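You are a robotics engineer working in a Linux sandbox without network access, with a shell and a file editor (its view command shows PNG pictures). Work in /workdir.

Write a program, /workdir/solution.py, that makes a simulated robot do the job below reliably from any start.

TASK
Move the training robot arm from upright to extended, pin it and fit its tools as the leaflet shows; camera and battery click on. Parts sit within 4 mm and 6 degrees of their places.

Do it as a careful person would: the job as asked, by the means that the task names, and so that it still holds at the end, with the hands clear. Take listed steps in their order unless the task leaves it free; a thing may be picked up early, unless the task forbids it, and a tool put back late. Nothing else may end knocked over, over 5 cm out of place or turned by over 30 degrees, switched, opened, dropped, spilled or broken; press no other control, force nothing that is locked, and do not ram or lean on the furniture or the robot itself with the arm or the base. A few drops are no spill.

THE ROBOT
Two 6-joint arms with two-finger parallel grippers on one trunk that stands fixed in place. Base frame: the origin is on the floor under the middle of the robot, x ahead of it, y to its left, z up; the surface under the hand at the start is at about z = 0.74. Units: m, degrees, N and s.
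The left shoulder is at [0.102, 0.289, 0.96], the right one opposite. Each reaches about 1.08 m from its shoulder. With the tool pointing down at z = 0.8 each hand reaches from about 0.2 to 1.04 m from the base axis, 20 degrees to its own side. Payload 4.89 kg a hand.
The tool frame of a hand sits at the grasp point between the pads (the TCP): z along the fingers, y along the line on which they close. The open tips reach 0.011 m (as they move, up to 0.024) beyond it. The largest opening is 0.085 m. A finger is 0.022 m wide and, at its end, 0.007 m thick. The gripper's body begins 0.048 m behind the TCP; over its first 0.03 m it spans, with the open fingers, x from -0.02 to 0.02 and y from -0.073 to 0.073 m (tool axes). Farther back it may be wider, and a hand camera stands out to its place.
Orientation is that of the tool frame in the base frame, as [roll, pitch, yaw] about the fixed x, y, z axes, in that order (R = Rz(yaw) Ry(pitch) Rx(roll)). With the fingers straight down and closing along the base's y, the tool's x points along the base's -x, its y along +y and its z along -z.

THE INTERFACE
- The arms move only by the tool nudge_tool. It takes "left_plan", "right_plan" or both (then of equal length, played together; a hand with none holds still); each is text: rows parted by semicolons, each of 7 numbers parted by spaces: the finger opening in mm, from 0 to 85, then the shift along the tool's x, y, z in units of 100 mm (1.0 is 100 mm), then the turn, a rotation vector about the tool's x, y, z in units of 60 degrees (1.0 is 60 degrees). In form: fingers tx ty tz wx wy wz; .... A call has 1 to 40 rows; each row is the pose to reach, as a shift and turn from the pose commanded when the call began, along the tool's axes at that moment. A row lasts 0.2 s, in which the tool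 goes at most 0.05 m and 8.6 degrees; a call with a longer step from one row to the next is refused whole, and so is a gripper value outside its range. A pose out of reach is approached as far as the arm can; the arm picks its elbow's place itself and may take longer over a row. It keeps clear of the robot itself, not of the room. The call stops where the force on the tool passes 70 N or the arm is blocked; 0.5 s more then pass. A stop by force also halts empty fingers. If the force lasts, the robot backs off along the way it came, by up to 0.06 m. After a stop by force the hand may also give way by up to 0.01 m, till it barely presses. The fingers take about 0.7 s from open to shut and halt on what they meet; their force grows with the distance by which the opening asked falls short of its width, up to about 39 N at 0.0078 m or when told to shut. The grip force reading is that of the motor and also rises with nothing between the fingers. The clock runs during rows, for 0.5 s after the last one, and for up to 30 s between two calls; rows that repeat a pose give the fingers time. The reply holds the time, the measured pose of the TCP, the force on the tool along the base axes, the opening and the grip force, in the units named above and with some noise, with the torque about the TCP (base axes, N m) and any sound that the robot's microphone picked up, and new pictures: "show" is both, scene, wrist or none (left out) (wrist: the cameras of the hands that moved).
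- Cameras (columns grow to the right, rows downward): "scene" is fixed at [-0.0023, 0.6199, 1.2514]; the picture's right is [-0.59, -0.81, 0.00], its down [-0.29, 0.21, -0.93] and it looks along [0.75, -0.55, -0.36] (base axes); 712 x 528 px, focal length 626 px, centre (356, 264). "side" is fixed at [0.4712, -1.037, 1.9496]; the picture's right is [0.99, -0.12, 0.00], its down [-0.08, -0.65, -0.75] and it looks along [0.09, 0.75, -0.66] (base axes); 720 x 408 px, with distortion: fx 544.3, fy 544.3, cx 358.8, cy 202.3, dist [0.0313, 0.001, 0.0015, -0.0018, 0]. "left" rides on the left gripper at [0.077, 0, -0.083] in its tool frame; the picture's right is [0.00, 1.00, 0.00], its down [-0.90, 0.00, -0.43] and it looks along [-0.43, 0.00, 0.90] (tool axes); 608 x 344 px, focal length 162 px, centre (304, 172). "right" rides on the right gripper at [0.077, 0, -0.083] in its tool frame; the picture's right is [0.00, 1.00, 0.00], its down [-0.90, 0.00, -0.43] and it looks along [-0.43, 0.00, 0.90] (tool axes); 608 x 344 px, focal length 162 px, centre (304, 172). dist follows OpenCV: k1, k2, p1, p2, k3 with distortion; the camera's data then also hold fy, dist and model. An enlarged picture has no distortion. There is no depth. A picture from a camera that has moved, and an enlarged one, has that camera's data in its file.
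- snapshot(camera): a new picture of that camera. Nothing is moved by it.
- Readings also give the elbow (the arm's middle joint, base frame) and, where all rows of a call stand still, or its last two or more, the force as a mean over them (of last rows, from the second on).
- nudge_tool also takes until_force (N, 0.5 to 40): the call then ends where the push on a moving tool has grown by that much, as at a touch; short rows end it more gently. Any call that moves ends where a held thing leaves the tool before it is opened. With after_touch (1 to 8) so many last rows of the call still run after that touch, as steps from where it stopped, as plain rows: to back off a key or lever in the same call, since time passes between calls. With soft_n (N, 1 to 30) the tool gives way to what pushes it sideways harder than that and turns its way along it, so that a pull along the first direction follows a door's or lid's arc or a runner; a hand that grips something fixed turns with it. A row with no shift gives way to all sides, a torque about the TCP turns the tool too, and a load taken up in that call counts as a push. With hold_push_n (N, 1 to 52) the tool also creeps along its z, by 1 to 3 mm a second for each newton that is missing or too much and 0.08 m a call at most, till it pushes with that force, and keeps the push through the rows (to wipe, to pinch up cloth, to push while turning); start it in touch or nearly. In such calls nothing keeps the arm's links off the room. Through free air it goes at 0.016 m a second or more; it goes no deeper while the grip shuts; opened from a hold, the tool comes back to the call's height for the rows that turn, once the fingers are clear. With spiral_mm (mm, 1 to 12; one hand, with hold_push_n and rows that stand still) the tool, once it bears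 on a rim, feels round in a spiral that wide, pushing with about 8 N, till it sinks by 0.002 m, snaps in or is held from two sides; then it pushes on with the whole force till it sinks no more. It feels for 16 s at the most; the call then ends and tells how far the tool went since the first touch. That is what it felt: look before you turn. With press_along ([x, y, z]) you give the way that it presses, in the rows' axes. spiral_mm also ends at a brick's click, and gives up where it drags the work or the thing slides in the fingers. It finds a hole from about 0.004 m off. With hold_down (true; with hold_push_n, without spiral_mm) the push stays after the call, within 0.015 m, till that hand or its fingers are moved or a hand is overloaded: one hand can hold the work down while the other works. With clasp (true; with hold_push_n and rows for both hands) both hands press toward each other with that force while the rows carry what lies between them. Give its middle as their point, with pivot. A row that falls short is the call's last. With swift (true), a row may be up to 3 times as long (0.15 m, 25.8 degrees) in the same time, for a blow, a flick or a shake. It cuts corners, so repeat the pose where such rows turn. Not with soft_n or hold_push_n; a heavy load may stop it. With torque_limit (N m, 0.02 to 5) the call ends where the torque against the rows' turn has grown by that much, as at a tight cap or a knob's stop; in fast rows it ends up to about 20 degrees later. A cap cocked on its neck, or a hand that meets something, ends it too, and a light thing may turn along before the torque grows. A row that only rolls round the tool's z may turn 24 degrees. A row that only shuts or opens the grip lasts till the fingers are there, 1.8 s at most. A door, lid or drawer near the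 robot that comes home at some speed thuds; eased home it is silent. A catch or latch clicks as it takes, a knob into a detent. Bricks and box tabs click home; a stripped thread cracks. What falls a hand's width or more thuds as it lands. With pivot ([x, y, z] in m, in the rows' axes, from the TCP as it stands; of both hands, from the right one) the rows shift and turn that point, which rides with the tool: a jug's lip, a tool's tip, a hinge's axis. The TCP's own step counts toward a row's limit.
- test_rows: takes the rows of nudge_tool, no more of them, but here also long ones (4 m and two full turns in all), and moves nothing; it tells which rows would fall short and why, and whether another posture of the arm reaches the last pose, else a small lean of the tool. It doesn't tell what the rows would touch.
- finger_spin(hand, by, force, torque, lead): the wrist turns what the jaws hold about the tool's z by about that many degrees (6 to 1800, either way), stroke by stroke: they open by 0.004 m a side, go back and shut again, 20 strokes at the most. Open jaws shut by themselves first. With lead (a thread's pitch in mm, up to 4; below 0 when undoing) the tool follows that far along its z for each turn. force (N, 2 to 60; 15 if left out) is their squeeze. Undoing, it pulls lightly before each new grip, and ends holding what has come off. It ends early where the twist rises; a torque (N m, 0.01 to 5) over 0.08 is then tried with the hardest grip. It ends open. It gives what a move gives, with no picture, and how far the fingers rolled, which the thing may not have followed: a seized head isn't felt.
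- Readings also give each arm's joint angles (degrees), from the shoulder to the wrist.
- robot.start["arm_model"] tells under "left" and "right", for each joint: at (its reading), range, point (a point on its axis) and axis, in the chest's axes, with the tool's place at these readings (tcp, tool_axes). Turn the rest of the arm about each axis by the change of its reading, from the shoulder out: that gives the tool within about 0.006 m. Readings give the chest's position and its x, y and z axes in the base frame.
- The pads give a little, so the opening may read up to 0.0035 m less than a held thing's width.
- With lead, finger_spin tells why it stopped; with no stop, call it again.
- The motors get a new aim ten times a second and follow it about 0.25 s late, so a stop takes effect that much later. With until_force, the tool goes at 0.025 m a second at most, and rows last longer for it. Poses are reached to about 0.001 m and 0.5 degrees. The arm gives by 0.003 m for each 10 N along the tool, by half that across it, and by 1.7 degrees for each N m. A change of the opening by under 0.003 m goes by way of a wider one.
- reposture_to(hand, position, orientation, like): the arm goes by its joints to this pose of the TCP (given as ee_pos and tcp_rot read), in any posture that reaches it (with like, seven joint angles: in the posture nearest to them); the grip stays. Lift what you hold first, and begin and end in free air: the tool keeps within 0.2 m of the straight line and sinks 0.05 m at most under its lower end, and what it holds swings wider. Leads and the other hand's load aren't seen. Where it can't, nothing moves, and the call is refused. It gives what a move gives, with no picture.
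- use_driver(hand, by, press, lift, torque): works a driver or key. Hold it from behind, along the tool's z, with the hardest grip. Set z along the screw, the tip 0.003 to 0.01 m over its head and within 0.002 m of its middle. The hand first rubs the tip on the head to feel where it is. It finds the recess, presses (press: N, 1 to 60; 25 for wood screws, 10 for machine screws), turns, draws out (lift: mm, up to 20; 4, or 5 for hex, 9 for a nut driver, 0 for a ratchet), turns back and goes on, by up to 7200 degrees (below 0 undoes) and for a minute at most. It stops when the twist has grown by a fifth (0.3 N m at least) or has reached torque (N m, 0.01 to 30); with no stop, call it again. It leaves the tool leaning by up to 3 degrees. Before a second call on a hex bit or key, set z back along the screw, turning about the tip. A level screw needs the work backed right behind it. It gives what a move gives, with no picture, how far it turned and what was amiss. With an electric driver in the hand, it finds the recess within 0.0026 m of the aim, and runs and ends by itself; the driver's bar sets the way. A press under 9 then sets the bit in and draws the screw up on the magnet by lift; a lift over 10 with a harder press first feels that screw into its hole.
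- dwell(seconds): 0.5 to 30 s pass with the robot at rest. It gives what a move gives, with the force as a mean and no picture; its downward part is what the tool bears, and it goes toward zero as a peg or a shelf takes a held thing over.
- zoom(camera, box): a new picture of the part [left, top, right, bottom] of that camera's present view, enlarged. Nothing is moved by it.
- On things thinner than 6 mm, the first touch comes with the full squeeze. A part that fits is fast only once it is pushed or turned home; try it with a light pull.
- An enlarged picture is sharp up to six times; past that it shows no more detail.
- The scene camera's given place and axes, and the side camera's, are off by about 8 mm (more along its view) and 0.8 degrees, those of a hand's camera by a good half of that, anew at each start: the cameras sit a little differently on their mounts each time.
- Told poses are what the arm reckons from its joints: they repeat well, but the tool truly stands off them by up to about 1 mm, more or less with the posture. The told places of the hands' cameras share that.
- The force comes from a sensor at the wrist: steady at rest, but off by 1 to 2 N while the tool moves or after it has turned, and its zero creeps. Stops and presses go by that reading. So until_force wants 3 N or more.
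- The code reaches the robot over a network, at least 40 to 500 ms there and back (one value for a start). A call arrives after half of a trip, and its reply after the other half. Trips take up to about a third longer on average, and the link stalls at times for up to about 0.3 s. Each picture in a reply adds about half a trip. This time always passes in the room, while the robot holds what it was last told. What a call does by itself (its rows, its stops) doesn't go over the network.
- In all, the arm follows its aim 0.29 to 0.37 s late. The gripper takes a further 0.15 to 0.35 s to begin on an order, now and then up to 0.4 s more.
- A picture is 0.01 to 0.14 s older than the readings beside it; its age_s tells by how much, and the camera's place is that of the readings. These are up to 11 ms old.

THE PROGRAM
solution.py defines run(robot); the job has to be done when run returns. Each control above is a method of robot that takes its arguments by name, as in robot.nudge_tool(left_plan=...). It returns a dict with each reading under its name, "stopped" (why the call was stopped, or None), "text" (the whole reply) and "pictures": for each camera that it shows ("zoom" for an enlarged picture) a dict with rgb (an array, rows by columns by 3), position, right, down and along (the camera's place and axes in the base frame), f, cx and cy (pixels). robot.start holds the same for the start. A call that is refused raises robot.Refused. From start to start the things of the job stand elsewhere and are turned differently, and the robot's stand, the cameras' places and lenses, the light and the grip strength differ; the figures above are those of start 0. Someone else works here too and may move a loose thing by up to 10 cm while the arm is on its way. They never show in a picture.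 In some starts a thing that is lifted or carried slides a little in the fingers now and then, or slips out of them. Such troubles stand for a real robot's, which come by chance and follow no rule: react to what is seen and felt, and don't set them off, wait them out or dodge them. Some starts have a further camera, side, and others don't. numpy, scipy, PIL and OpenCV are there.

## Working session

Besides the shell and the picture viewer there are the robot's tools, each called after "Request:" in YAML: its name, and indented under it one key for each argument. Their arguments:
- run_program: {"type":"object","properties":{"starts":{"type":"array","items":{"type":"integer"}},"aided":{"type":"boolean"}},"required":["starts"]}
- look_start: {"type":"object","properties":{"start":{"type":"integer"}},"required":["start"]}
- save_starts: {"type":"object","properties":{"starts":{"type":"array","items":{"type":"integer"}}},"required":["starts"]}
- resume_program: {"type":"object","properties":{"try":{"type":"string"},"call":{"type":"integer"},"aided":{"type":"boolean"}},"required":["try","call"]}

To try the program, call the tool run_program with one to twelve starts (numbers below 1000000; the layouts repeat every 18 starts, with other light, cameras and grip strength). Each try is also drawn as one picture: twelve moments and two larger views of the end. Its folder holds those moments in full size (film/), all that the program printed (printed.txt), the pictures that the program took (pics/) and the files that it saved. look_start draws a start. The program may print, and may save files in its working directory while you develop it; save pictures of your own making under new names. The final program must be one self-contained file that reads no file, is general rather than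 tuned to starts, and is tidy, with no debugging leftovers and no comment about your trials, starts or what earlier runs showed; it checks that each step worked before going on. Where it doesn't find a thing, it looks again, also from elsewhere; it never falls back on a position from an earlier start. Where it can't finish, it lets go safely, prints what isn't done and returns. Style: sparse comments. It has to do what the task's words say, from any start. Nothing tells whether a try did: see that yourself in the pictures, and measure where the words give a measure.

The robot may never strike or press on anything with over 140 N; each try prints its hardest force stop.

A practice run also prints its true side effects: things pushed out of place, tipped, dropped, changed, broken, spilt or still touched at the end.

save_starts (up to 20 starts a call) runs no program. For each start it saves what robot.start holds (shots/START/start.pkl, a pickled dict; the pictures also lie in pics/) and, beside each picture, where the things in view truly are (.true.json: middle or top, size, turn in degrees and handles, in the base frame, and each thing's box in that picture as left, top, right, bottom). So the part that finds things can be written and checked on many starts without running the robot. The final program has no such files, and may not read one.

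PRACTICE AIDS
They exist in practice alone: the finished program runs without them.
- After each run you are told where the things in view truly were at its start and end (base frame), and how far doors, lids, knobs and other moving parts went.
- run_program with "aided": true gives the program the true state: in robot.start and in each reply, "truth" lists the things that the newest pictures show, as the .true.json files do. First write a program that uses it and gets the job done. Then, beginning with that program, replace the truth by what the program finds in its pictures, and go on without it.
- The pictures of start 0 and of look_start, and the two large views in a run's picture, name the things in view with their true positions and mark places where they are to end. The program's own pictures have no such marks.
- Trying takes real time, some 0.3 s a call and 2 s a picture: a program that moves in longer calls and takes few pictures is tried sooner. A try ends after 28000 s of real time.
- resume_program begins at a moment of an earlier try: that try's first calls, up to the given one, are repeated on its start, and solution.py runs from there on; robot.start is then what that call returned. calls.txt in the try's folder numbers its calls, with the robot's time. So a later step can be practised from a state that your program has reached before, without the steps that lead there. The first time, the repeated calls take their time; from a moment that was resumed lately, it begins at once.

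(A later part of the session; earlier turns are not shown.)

Request:
run_program:
  starts: [58,59,60,61,62,63,64,65,66,67,68,69]
  aided: false

```text
start 58: the program ran to its end; ended at 534 s after 221 calls; force stops 0; side effects: none; picture: runs/023_start58/film.png
truly, at the start (base frame, m): lock pin middle [0.857, -0.27, 0.774], turned -135.0 degrees; lock pin middle [0.822, -0.305, 0.774], turned -135.0 degrees; lock pin middle [0.786, -0.341, 0.774], turned -135.0 degrees; model nutrunner middle [0.39, -0.738, 0.816], turned 66.0 degrees; round battery middle [0.666, -0.253, 0.755], turned 154.0 degrees; vision camera middle [0.51, -0.484, 0.754], turned 85.0 degrees; wrist ring middle [0.72, -0.425, 1.095], turned to -0.0 degrees (shut 0.0, open 75.0); forearm middle [0.735, -0.45, 1.024], turned to -0.0 degrees (shut 0.0, open 55.0); upper arm middle [0.714, -0.431, 0.895], turned to -0.0 degrees (shut 0.0, open 50.0)
truly, at the end (base frame, m): lock pin middle [0.723, -0.415, 0.835], turned -135.0 degrees; lock pin middle [0.636, -0.502, 0.936], turned -135.0 degrees; lock pin middle [0.548, -0.59, 0.898], turned -135.0 degrees; model nutrunner middle [0.513, -0.632, 0.877], turned 68.0 degrees; round battery middle [0.513, -0.632, 0.961], turned 163.0 degrees; vision camera middle [0.609, -0.576, 0.937], turned -135.0 degrees; wrist ring middle [0.544, -0.602, 0.881], turned to 75.0 degrees (shut 0.0, open 75.0)
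truly, parts that move: wrist ring turns from 0 (shut) to 75 (open) degrees: -0 at the start, -0 to 75 on the way, 75 at the end; forearm turns from 0 (shut) to 55 (open) degrees: -0 at the start, -0 to 55 on the way, 55 at the end; upper arm turns from 0 (shut) to 50 (open) degrees: -0 at the start, -0 to 50 on the way, 50 at the end
The arm is extended and pinned, and its tools are fitted.

start 59: the program ran to its end; ended at 636 s after 268 calls; force stops 0; side effects: none; picture: runs/023_start59/film.png
truly, at the start (base frame, m): lock pin middle [0.447, 0.265, 0.774], turned -90.0 degrees; lock pin middle [0.447, 0.215, 0.774], turned -90.0 degrees; lock pin middle [0.447, 0.165, 0.774], turned -90.0 degrees; model nutrunner middle [0.271, -0.234, 0.816], turned -50.0 degrees; round battery middle [0.24, -0.125, 0.755], turned -27.0 degrees; vision camera middle [0.29, 0.061, 0.754], turned -66.0 degrees; wrist ring middle [0.46, 0.058, 1.095], turned to -0.0 degrees (shut 0.0, open 75.0); forearm middle [0.488, 0.051, 1.024], turned to -0.0 degrees (shut 0.0, open 55.0); leaflet middle [0.805, 0.323, 0.873], turned -90.0 degrees; upper arm middle [0.46, 0.05, 0.895], turned to -0.0 degrees (shut 0.0, open 50.0)
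truly, at the end (base frame, m): lock pin middle [0.454, 0.068, 0.835], turned -90.0 degrees; lock pin middle [0.455, -0.056, 0.936], turned -90.0 degrees; lock pin middle [0.455, -0.18, 0.898], turned -90.0 degrees; model nutrunner middle [0.46, -0.235, 0.877], turned -42.0 degrees; round battery middle [0.46, -0.235, 0.961], turned -28.0 degrees; vision camera middle [0.488, -0.127, 0.937], turned -91.0 degrees
truly, parts that move: wrist ring turns from 0 (shut) to 75 (open) degrees: -0 at the start, -0 to 75 on the way, 75 at the end; forearm turns from 0 (shut) to 55 (open) degrees: -0 at the start, -0 to 55 on the way, 55 at the end; upper arm turns from 0 (shut) to 50 (open) degrees: -0 at the start, -0 to 50 on the way, 50 at the end
The arm is extended and pinned, and its tools are fitted.

start 60: the program ran to its end; ended at 638 s after 237 calls; force stops 0; side effects: none; picture: runs/023_start60/film.png
truly, at the start (base frame, m): lock pin middle [0.747, 0.265, 0.774], turned -90.0 degrees; lock pin middle [0.747, 0.215, 0.774], turned -90.0 degrees; lock pin middle [0.747, 0.165, 0.774], turned -90.0 degrees; model nutrunner middle [0.576, -0.085, 0.816], turned 82.0 degrees; round battery middle [0.643, -0.282, 0.755], turned 89.0 degrees; vision camera middle [0.646, -0.178, 0.754], turned -122.0 degrees; wrist ring middle [0.76, 0.058, 1.095], turned to -0.0 degrees (shut 0.0, open 75.0); forearm middle [0.788, 0.051, 1.024], turned to -0.0 degrees (shut 0.0, open 55.0); upper arm middle [0.76, 0.05, 0.895], turned to -0.0 degrees (shut 0.0, open 50.0)
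truly, at the end (base frame, m): lock pin middle [0.755, 0.068, 0.835], turned -90.0 degrees; lock pin middle [0.755, -0.056, 0.936], turned -90.0 degrees; lock pin middle [0.754, -0.18, 0.898], turned -90.0 degrees; model nutrunner middle [0.76, -0.235, 0.877], turned 84.0 degrees; round battery middle [0.76, -0.235, 0.961], turned 86.0 degrees; vision camera middle [0.788, -0.127, 0.937], turned -90.0 degrees
truly, parts that move: wrist ring turns from 0 (shut) to 75 (open) degrees: -0 at the start, -0 to 75 on the way, 75 at the end; forearm turns from 0 (shut) to 55 (open) degrees: -0 at the start, -0 to 55 on the way, 55 at the end; upper arm turns from 0 (shut) to 50 (open) degrees: -0 at the start, -0 to 50 on the way, 50 at the end
The arm is extended and pinned, and its tools are fitted.

start 61: the program ran to its end; ended at 529 s after 234 calls; force stops 0; side effects: none; picture: runs/023_start61/film.png
truly, at the start (base frame, m): lock pin middle [0.447, 0.265, 0.774], turned -90.0 degrees; lock pin middle [0.447, 0.215, 0.774], turned -90.0 degrees; lock pin middle [0.447, 0.165, 0.774], turned -90.0 degrees; model nutrunner middle [0.357, -0.24, 0.816], turned -20.0 degrees; round battery middle [0.349, -0.11, 0.755], turned 170.0 degrees; vision camera middle [0.289, -0.018, 0.754], turned 28.0 degrees; wrist ring middle [0.46, 0.058, 1.095], turned to -0.0 degrees (shut 0.0, open 75.0); forearm middle [0.488, 0.051, 1.024], turned to -0.0 degrees (shut 0.0, open 55.0); upper arm middle [0.46, 0.05, 0.895], turned to -0.0 degrees (shut 0.0, open 50.0); leaflet middle [0.763, 0.23, 0.873], turned -86.0 degrees
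truly, at the end (base frame, m): lock pin middle [0.455, 0.068, 0.835], turned -90.0 degrees; lock pin middle [0.455, -0.056, 0.936], turned -90.0 degrees; lock pin middle [0.455, -0.18, 0.898], turned -90.0 degrees; model nutrunner middle [0.46, -0.235, 0.877], turned -24.0 degrees; round battery middle [0.46, -0.235, 0.961], turned 172.0 degrees; vision camera middle [0.488, -0.127, 0.937], turned -90.0 degrees
truly, parts that move: wrist ring turns from 0 (shut) to 75 (open) degrees: -0 at the start, -0 to 75 on the way, 75 at the end; forearm turns from 0 (shut) to 55 (open) degrees: -0 at the start, -0 to 55 on the way, 55 at the end; upper arm turns from 0 (shut) to 50 (open) degrees: -0 at the start, -0 to 50 on the way, 50 at the end
The arm is extended and pinned, and its tools are fitted.

start 62: the program ran to its end; ended at 518 s after 232 calls; force stops 0; side effects: none; picture: runs/023_start62/film.png
truly, at the start (base frame, m): lock pin middle [0.547, 0.365, 0.774], turned -90.0 degrees; lock pin middle [0.547, 0.315, 0.774], turned -90.0 degrees; lock pin middle [0.547, 0.265, 0.774], turned -90.0 degrees; model nutrunner middle [0.373, -0.071, 0.816], turned -58.0 degrees; round battery middle [0.625, -0.224, 0.755], turned 68.0 degrees; vision camera middle [0.404, 0.263, 0.754], turned 15.0 degrees; wrist ring middle [0.56, 0.158, 1.095], turned to -0.0 degrees (shut 0.0, open 75.0); forearm middle [0.588, 0.151, 1.024], turned to -0.0 degrees (shut 0.0, open 55.0); upper arm middle [0.56, 0.15, 0.895], turned to -0.0 degrees (shut 0.0, open 50.0); leaflet middle [0.744, 0.323, 0.873], turned -84.0 degrees
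truly, at the end (base frame, m): lock pin middle [0.555, 0.168, 0.835], turned -90.0 degrees; lock pin middle [0.555, 0.044, 0.936], turned -90.0 degrees; lock pin middle [0.555, -0.08, 0.898], turned -90.0 degrees; model nutrunner middle [0.56, -0.135, 0.877], turned -57.0 degrees; round battery middle [0.56, -0.135, 0.961], turned 83.0 degrees; vision camera middle [0.588, -0.027, 0.937], turned -90.0 degrees
truly, parts that move: wrist ring turns from 0 (shut) to 75 (open) degrees: -0 at the start, -0 to 75 on the way, 75 at the end; forearm turns from 0 (shut) to 55 (open) degrees: -0 at the start, -0 to 55 on the way, 55 at the end; upper arm turns from 0 (shut) to 50 (open) degrees: -0 at the start, -0 to 50 on the way, 50 at the end
The arm is extended and pinned, and its tools are fitted.

start 63: the program ran to its end; ended at 521 s after 240 calls; force stops 0; side effects: none; picture: runs/023_start63/film.png
truly, at the start (base frame, m): lock pin middle [0.547, 0.265, 0.774], turned -90.0 degrees; lock pin middle [0.547, 0.215, 0.774], turned -90.0 degrees; lock pin middle [0.547, 0.165, 0.774], turned -90.0 degrees; model nutrunner middle [0.558, -0.366, 0.816], turned -79.0 degrees; round battery middle [0.449, -0.011, 0.755], turned 108.0 degrees; vision camera middle [0.612, -0.358, 0.754], turned -91.0 degrees; forearm middle [0.588, 0.051, 1.024], turned to -0.0 degrees (shut 0.0, open 55.0); wrist ring middle [0.56, 0.058, 1.095], turned to -0.0 degrees (shut 0.0, open 75.0); upper arm middle [0.56, 0.05, 0.895], turned to -0.0 degrees (shut 0.0, open 50.0); leaflet middle [0.869, 0.26, 0.873], turned -95.0 degrees
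truly, at the end (base frame, m): lock pin middle [0.555, 0.068, 0.835], turned -90.0 degrees; lock pin middle [0.555, -0.056, 0.936], turned -90.0 degrees; lock pin middle [0.555, -0.18, 0.898], turned -90.0 degrees; model nutrunner middle [0.56, -0.235, 0.877], turned -79.0 degrees; round battery middle [0.56, -0.235, 0.961], turned 111.0 degrees; vision camera middle [0.588, -0.127, 0.937], turned -90.0 degrees
truly, parts that move: forearm turns from 0 (shut) to 55 (open) degrees: -0 at the start, -0 to 55 on the way, 55 at the end; wrist ring turns from 0 (shut) to 75 (open) degrees: -0 at the start, -0 to 75 on the way, 75 at the end; upper arm turns from 0 (shut) to 50 (open) degrees: -0 at the start, -0 to 50 on the way, 50 at the end
The arm is extended and pinned, and its tools are fitted.

start 64: the program ran to its end; ended at 499 s after 219 calls; force stops 0; side effects: none; picture: runs/023_start64/film.png
truly, at the start (base frame, m): lock pin middle [0.647, 0.665, 0.774], turned -90.0 degrees; lock pin middle [0.647, 0.615, 0.774], turned -90.0 degrees; lock pin middle [0.647, 0.565, 0.774], turned -90.0 degrees; model nutrunner middle [0.536, 0.291, 0.816], turned 132.0 degrees; round battery middle [0.658, -0.051, 0.755], turned -98.0 degrees; vision camera middle [0.536, 0.601, 0.754], turned -134.0 degrees; wrist ring middle [0.66, 0.458, 1.095], turned to -0.0 degrees (shut 0.0, open 75.0); forearm middle [0.688, 0.451, 1.024], turned to -0.0 degrees (shut 0.0, open 55.0); upper arm middle [0.66, 0.45, 0.895], turned to -0.0 degrees (shut 0.0, open 50.0)
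truly, at the end (base frame, m): lock pin middle [0.655, 0.468, 0.835], turned -90.0 degrees; lock pin middle [0.655, 0.345, 0.936], turned -90.0 degrees; lock pin middle [0.655, 0.22, 0.898], turned -90.0 degrees; model nutrunner middle [0.66, 0.165, 0.877], turned 131.0 degrees; round battery middle [0.66, 0.165, 0.961], turned -97.0 degrees; vision camera middle [0.688, 0.273, 0.937], turned -90.0 degrees
truly, parts that move: wrist ring turns from 0 (shut) to 75 (open) degrees: -0 at the start, -0 to 75 on the way, 75 at the end; forearm turns from 0 (shut) to 55 (open) degrees: -0 at the start, -0 to 55 on the way, 55 at the end; upper arm turns from 0 (shut) to 50 (open) degrees: -0 at the start, -0 to 50 on the way, 50 at the end
The arm is extended and pinned, and its tools are fitted.

start 65: the program ran to its end; ended at 594 s after 249 calls; force stops 0; side effects: none; picture: runs/023_start65/film.png
truly, at the start (base frame, m): lock pin middle [0.647, 0.365, 0.774], turned -90.0 degrees; lock pin middle [0.647, 0.315, 0.774], turned -90.0 degrees; lock pin middle [0.647, 0.265, 0.774], turned -90.0 degrees; model nutrunner middle [0.679, -0.2, 0.816], turned 124.0 degrees; round battery middle [0.726, -0.276, 0.755], turned 19.0 degrees; vision camera middle [0.557, -0.014, 0.754], turned 27.0 degrees; wrist ring middle [0.66, 0.158, 1.095], turned to -0.0 degrees (shut 0.0, open 75.0); forearm middle [0.688, 0.151, 1.024], turned to -0.0 degrees (shut 0.0, open 55.0); upper arm middle [0.66, 0.15, 0.895], turned to -0.0 degrees (shut 0.0, open 50.0); leaflet middle [0.912, 0.454, 0.873], turned -85.0 degrees
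truly, at the end (base frame, m): lock pin middle [0.655, 0.168, 0.835], turned -90.0 degrees; lock pin middle [0.655, 0.044, 0.936], turned -90.0 degrees; lock pin middle [0.655, -0.08, 0.898], turned -90.0 degrees; model nutrunner middle [0.66, -0.135, 0.877], turned 121.0 degrees; round battery middle [0.66, -0.135, 0.961], turned 24.0 degrees; vision camera middle [0.688, -0.027, 0.937], turned -90.0 degrees
truly, parts that move: wrist ring turns from 0 (shut) to 75 (open) degrees: -0 at the start, -0 to 75 on the way, 75 at the end; forearm turns from 0 (shut) to 55 (open) degrees: -0 at the start, -0 to 55 on the way, 55 at the end; upper arm turns from 0 (shut) to 50 (open) degrees: -0 at the start, -0 to 50 on the way, 50 at the end
The arm is extended and pinned, and its tools are fitted.

start 66: the program ran to its end; ended at 677 s after 266 calls; force stops 0; side effects: none; picture: runs/023_start66/film.png
truly, at the start (base frame, m): lock pin middle [0.647, 0.265, 0.774], turned -90.0 degrees; lock pin middle [0.647, 0.215, 0.774], turned -90.0 degrees; lock pin middle [0.647, 0.165, 0.774], turned -90.0 degrees; model nutrunner middle [0.482, -0.185, 0.816], turned 152.0 degrees; round battery middle [0.575, -0.234, 0.755], turned -59.0 degrees; vision camera middle [0.721, 0.155, 0.754], turned -114.0 degrees; wrist ring middle [0.66, 0.058, 1.095], turned to -0.0 degrees (shut 0.0, open 75.0); forearm middle [0.688, 0.051, 1.024], turned to -0.0 degrees (shut 0.0, open 55.0); upper arm middle [0.66, 0.05, 0.895], turned to -0.0 degrees (shut 0.0, open 50.0); small clip box middle [0.965, -0.55, 0.764], turned -90.0 degrees; leaflet middle [0.899, 0.279, 0.873], turned -77.0 degrees
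truly, at the end (base frame, m): lock pin middle [0.654, 0.068, 0.835], turned -90.0 degrees; lock pin middle [0.654, -0.056, 0.936], turned -90.0 degrees; lock pin middle [0.654, -0.18, 0.898], turned -90.0 degrees; model nutrunner middle [0.66, -0.235, 0.877], turned 150.0 degrees; round battery middle [0.66, -0.235, 0.961], turned -57.0 degrees; vision camera middle [0.688, -0.127, 0.937], turned -90.0 degrees
truly, parts that move: wrist ring turns from 0 (shut) to 75 (open) degrees: -0 at the start, -0 to 75 on the way, 75 at the end; forearm turns from 0 (shut) to 55 (open) degrees: -0 at the start, -0 to 55 on the way, 55 at the end; upper arm turns from 0 (shut) to 50 (open) degrees: -0 at the start, -0 to 50 on the way, 50 at the end
The arm is extended and pinned, and its tools are fitted.

start 67: the program ran to its end; ended at 672 s after 274 calls; force stops 0; side effects: none; picture: runs/023_start67/film.png
truly, at the start (base frame, m): lock pin middle [0.747, 0.165, 0.774], turned -90.0 degrees; lock pin middle [0.747, 0.115, 0.774], turned -90.0 degrees; lock pin middle [0.747, 0.065, 0.774], turned -90.0 degrees; model nutrunner middle [0.573, -0.361, 0.816], turned 140.0 degrees; round battery middle [0.608, -0.104, 0.755], turned -99.0 degrees; vision camera middle [0.637, -0.036, 0.754], turned 8.0 degrees; wrist ring middle [0.76, -0.042, 1.095], turned to -0.0 degrees (shut 0.0, open 75.0); forearm middle [0.788, -0.049, 1.024], turned to -0.0 degrees (shut 0.0, open 55.0); upper arm middle [0.76, -0.05, 0.895], turned to -0.0 degrees (shut 0.0, open 50.0); leaflet middle [0.959, 0.233, 0.873], turned -105.0 degrees
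truly, at the end (base frame, m): lock pin middle [0.755, -0.032, 0.835], turned -90.0 degrees; lock pin middle [0.755, -0.156, 0.936], turned -90.0 degrees; lock pin middle [0.755, -0.28, 0.898], turned -90.0 degrees; model nutrunner middle [0.76, -0.335, 0.877], turned 137.0 degrees; round battery middle [0.76, -0.335, 0.961], turned -38.0 degrees; vision camera middle [0.788, -0.227, 0.937], turned -90.0 degrees
truly, parts that move: wrist ring turns from 0 (shut) to 75 (open) degrees: -0 at the start, -0 to 75 on the way, 75 at the end; forearm turns from 0 (shut) to 55 (open) degrees: -0 at the start, -0 to 55 on the way, 55 at the end; upper arm turns from 0 (shut) to 50 (open) degrees: -0 at the start, -0 to 50 on the way, 50 at the end
Trying again: the battery slipped out of the fingers.
The arm is extended and pinned, and its tools are fitted.

start 68: the program ran to its end; ended at 520 s after 249 calls; force stops 0; side effects: none; picture: runs/023_start68/film.png
truly, at the start (base frame, m): lock pin middle [0.697, 0.615, 0.774], turned -90.0 degrees; lock pin middle [0.697, 0.565, 0.774], turned -90.0 degrees; lock pin middle [0.697, 0.515, 0.774], turned -90.0 degrees; model nutrunner middle [0.558, 0.019, 0.816], turned 10.0 degrees; round battery middle [0.598, 0.072, 0.755], turned -171.0 degrees; vision camera middle [0.525, 0.096, 0.754], turned -134.0 degrees; wrist ring middle [0.71, 0.408, 1.095], turned to -0.0 degrees (shut 0.0, open 75.0); forearm middle [0.738, 0.401, 1.024], turned to -0.0 degrees (shut 0.0, open 55.0); upper arm middle [0.71, 0.4, 0.895], turned to -0.0 degrees (shut 0.0, open 50.0)
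truly, at the end (base frame, m): lock pin middle [0.705, 0.418, 0.835], turned -90.0 degrees; lock pin middle [0.705, 0.294, 0.936], turned -90.0 degrees; lock pin middle [0.705, 0.17, 0.898], turned -90.0 degrees; model nutrunner middle [0.71, 0.115, 0.877], turned 7.0 degrees; round battery middle [0.71, 0.115, 0.961], turned -168.0 degrees; vision camera middle [0.738, 0.223, 0.937], turned -90.0 degrees
truly, parts that move: wrist ring turns from 0 (shut) to 75 (open) degrees: -0 at the start, -0 to 75 on the way, 75 at the end; forearm turns from 0 (shut) to 55 (open) degrees: -0 at the start, -0 to 55 on the way, 55 at the end; upper arm turns from 0 (shut) to 50 (open) degrees: -0 at the start, -0 to 50 on the way, 50 at the end
Trying again: the camera isn't where it was.
The arm is extended and pinned, and its tools are fitted.

start 69: the program ran to its end; ended at 554 s after 246 calls; force stops 0; side effects: none; picture: runs/023_start69/film.png
truly, at the start (base frame, m): lock pin middle [0.447, 0.265, 0.774], turned -90.0 degrees; lock pin middle [0.447, 0.215, 0.774], turned -90.0 degrees; lock pin middle [0.447, 0.165, 0.774], turned -90.0 degrees; model nutrunner middle [0.348, -0.023, 0.816], turned 63.0 degrees; round battery middle [0.276, 0.018, 0.755], turned -110.0 degrees; vision camera middle [0.302, -0.229, 0.754], turned -11.0 degrees; wrist ring middle [0.46, 0.058, 1.095], turned to -0.0 degrees (shut 0.0, open 75.0); forearm middle [0.488, 0.051, 1.024], turned to -0.0 degrees (shut 0.0, open 55.0); leaflet middle [0.684, 0.332, 0.873], turned -106.0 degrees; upper arm middle [0.46, 0.05, 0.895], turned to -0.0 degrees (shut 0.0, open 50.0)
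truly, at the end (base frame, m): lock pin middle [0.455, 0.068, 0.835], turned -90.0 degrees; lock pin middle [0.455, -0.055, 0.936], turned -90.0 degrees; lock pin middle [0.455, -0.18, 0.898], turned -90.0 degrees; model nutrunner middle [0.46, -0.235, 0.877], turned 59.0 degrees; round battery middle [0.46, -0.235, 0.961], turned -106.0 degrees; vision camera middle [0.488, -0.127, 0.937], turned -90.0 degrees
truly, parts that move: wrist ring turns from 0 (shut) to 75 (open) degrees: -0 at the start, -0 to 75 on the way, 75 at the end; forearm turns from 0 (shut) to 55 (open) degrees: -0 at the start, -0 to 55 on the way, 55 at the end; upper arm turns from 0 (shut) to 50 (open) degrees: -0 at the start, -0 to 50 on the way, 50 at the end
The arm is extended and pinned, and its tools are fitted.
```

View /workdir/runs/023_start67/film.png

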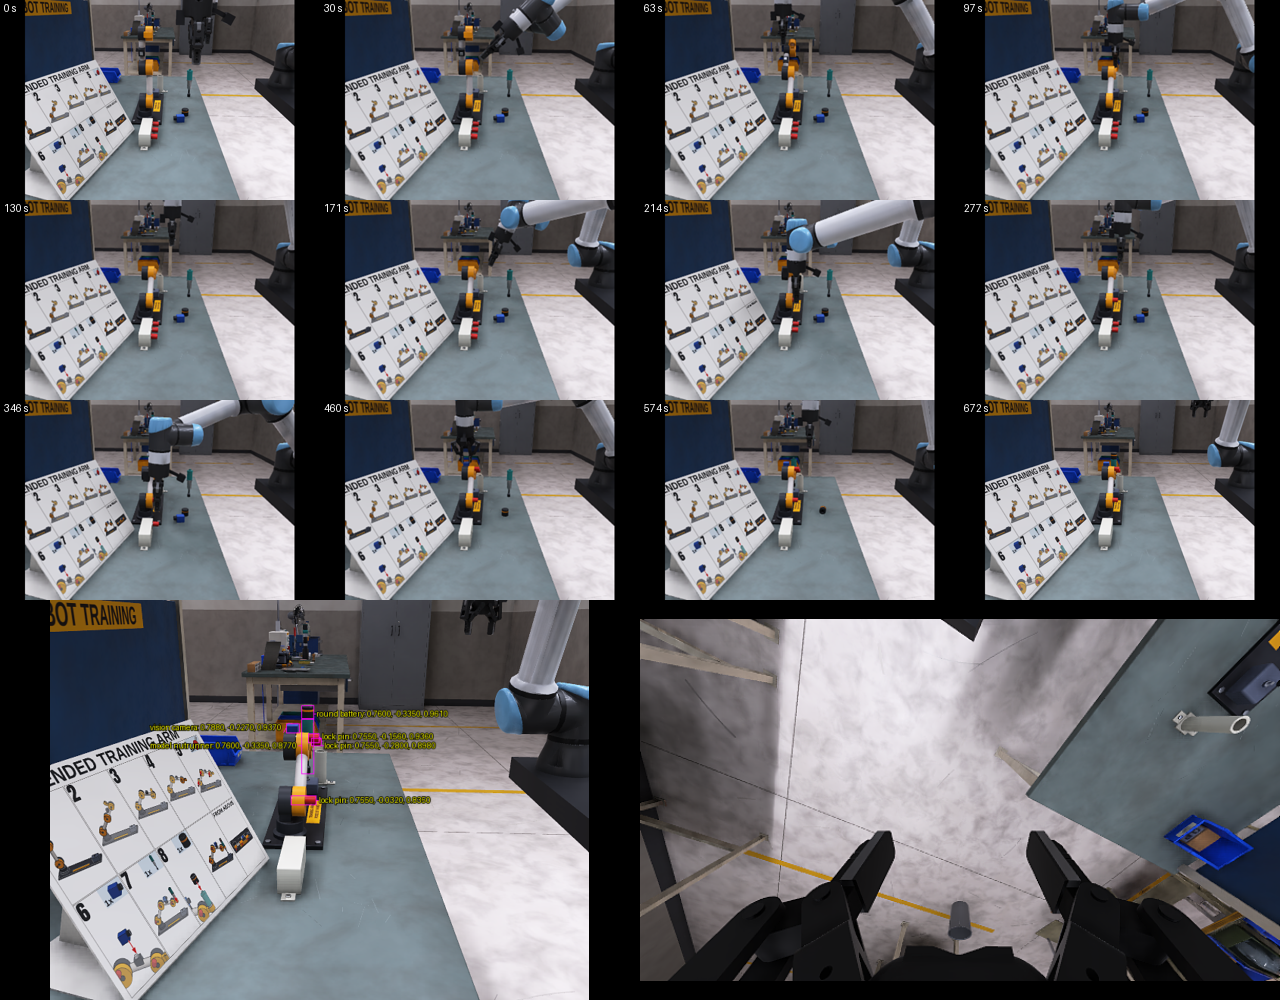

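```bash
cd /workdir; cat runs/023_start67/printed.txt; head -30 plan.py
```

```text
Trying again: the battery slipped out of the fingers.
The arm is extended and pinned, and its tools are fitted.
"""plan.py MODE seeds(a b): planning-only dry runs. MODE: same | moved | new | fallen"""
import sys,pickle,io,contextlib,time,json,glob
import main as M
from main import *
np.set_printoptions(precision=0,suppress=True,linewidth=200)
class Robot:
    class Refused(Exception): pass
T={};ST=dict()
def play(s,poses,**o):
    for p in poses:
        if s.arm.posture(p).leeway<-8: ST['reach']=ST.get('reach',0)+1
    ST['rows']=ST.get('rows',0)+len(poses)
    s.pose=poses[-1]
    s.gap=s.opening or ST.get('width',0)
    if s.part: s.part.pose=T[s.part]=s.pose@s.grasp
    return False
Hand.play=play
Job.snapshot=Job.close_up=lambda *a:1
Job.watch_loose_parts=lambda *a:False
Job.measure_grasp=lambda s:False
def press_in(s,seat,goal): s.hand.move(goal);ST['puts']=ST.get('puts',0)+1;return True
Job.press_in=press_in
Job.refine=lambda s,part,v,pose,seat=None:Fit(pose,1)
Job.recognise=lambda s,part,views:True
def find(s,part):
    if not s.inspect(part,s.hand_for(part)): raise Trouble('cannot inspect '+part.name)
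Job.find=find
_pick=Job.pick
def pick(s,part,a):
    ST['width']=a.width;ST['cost']=max(ST.get('cost',0),round(a.cost));_pick(s,part,a)
```

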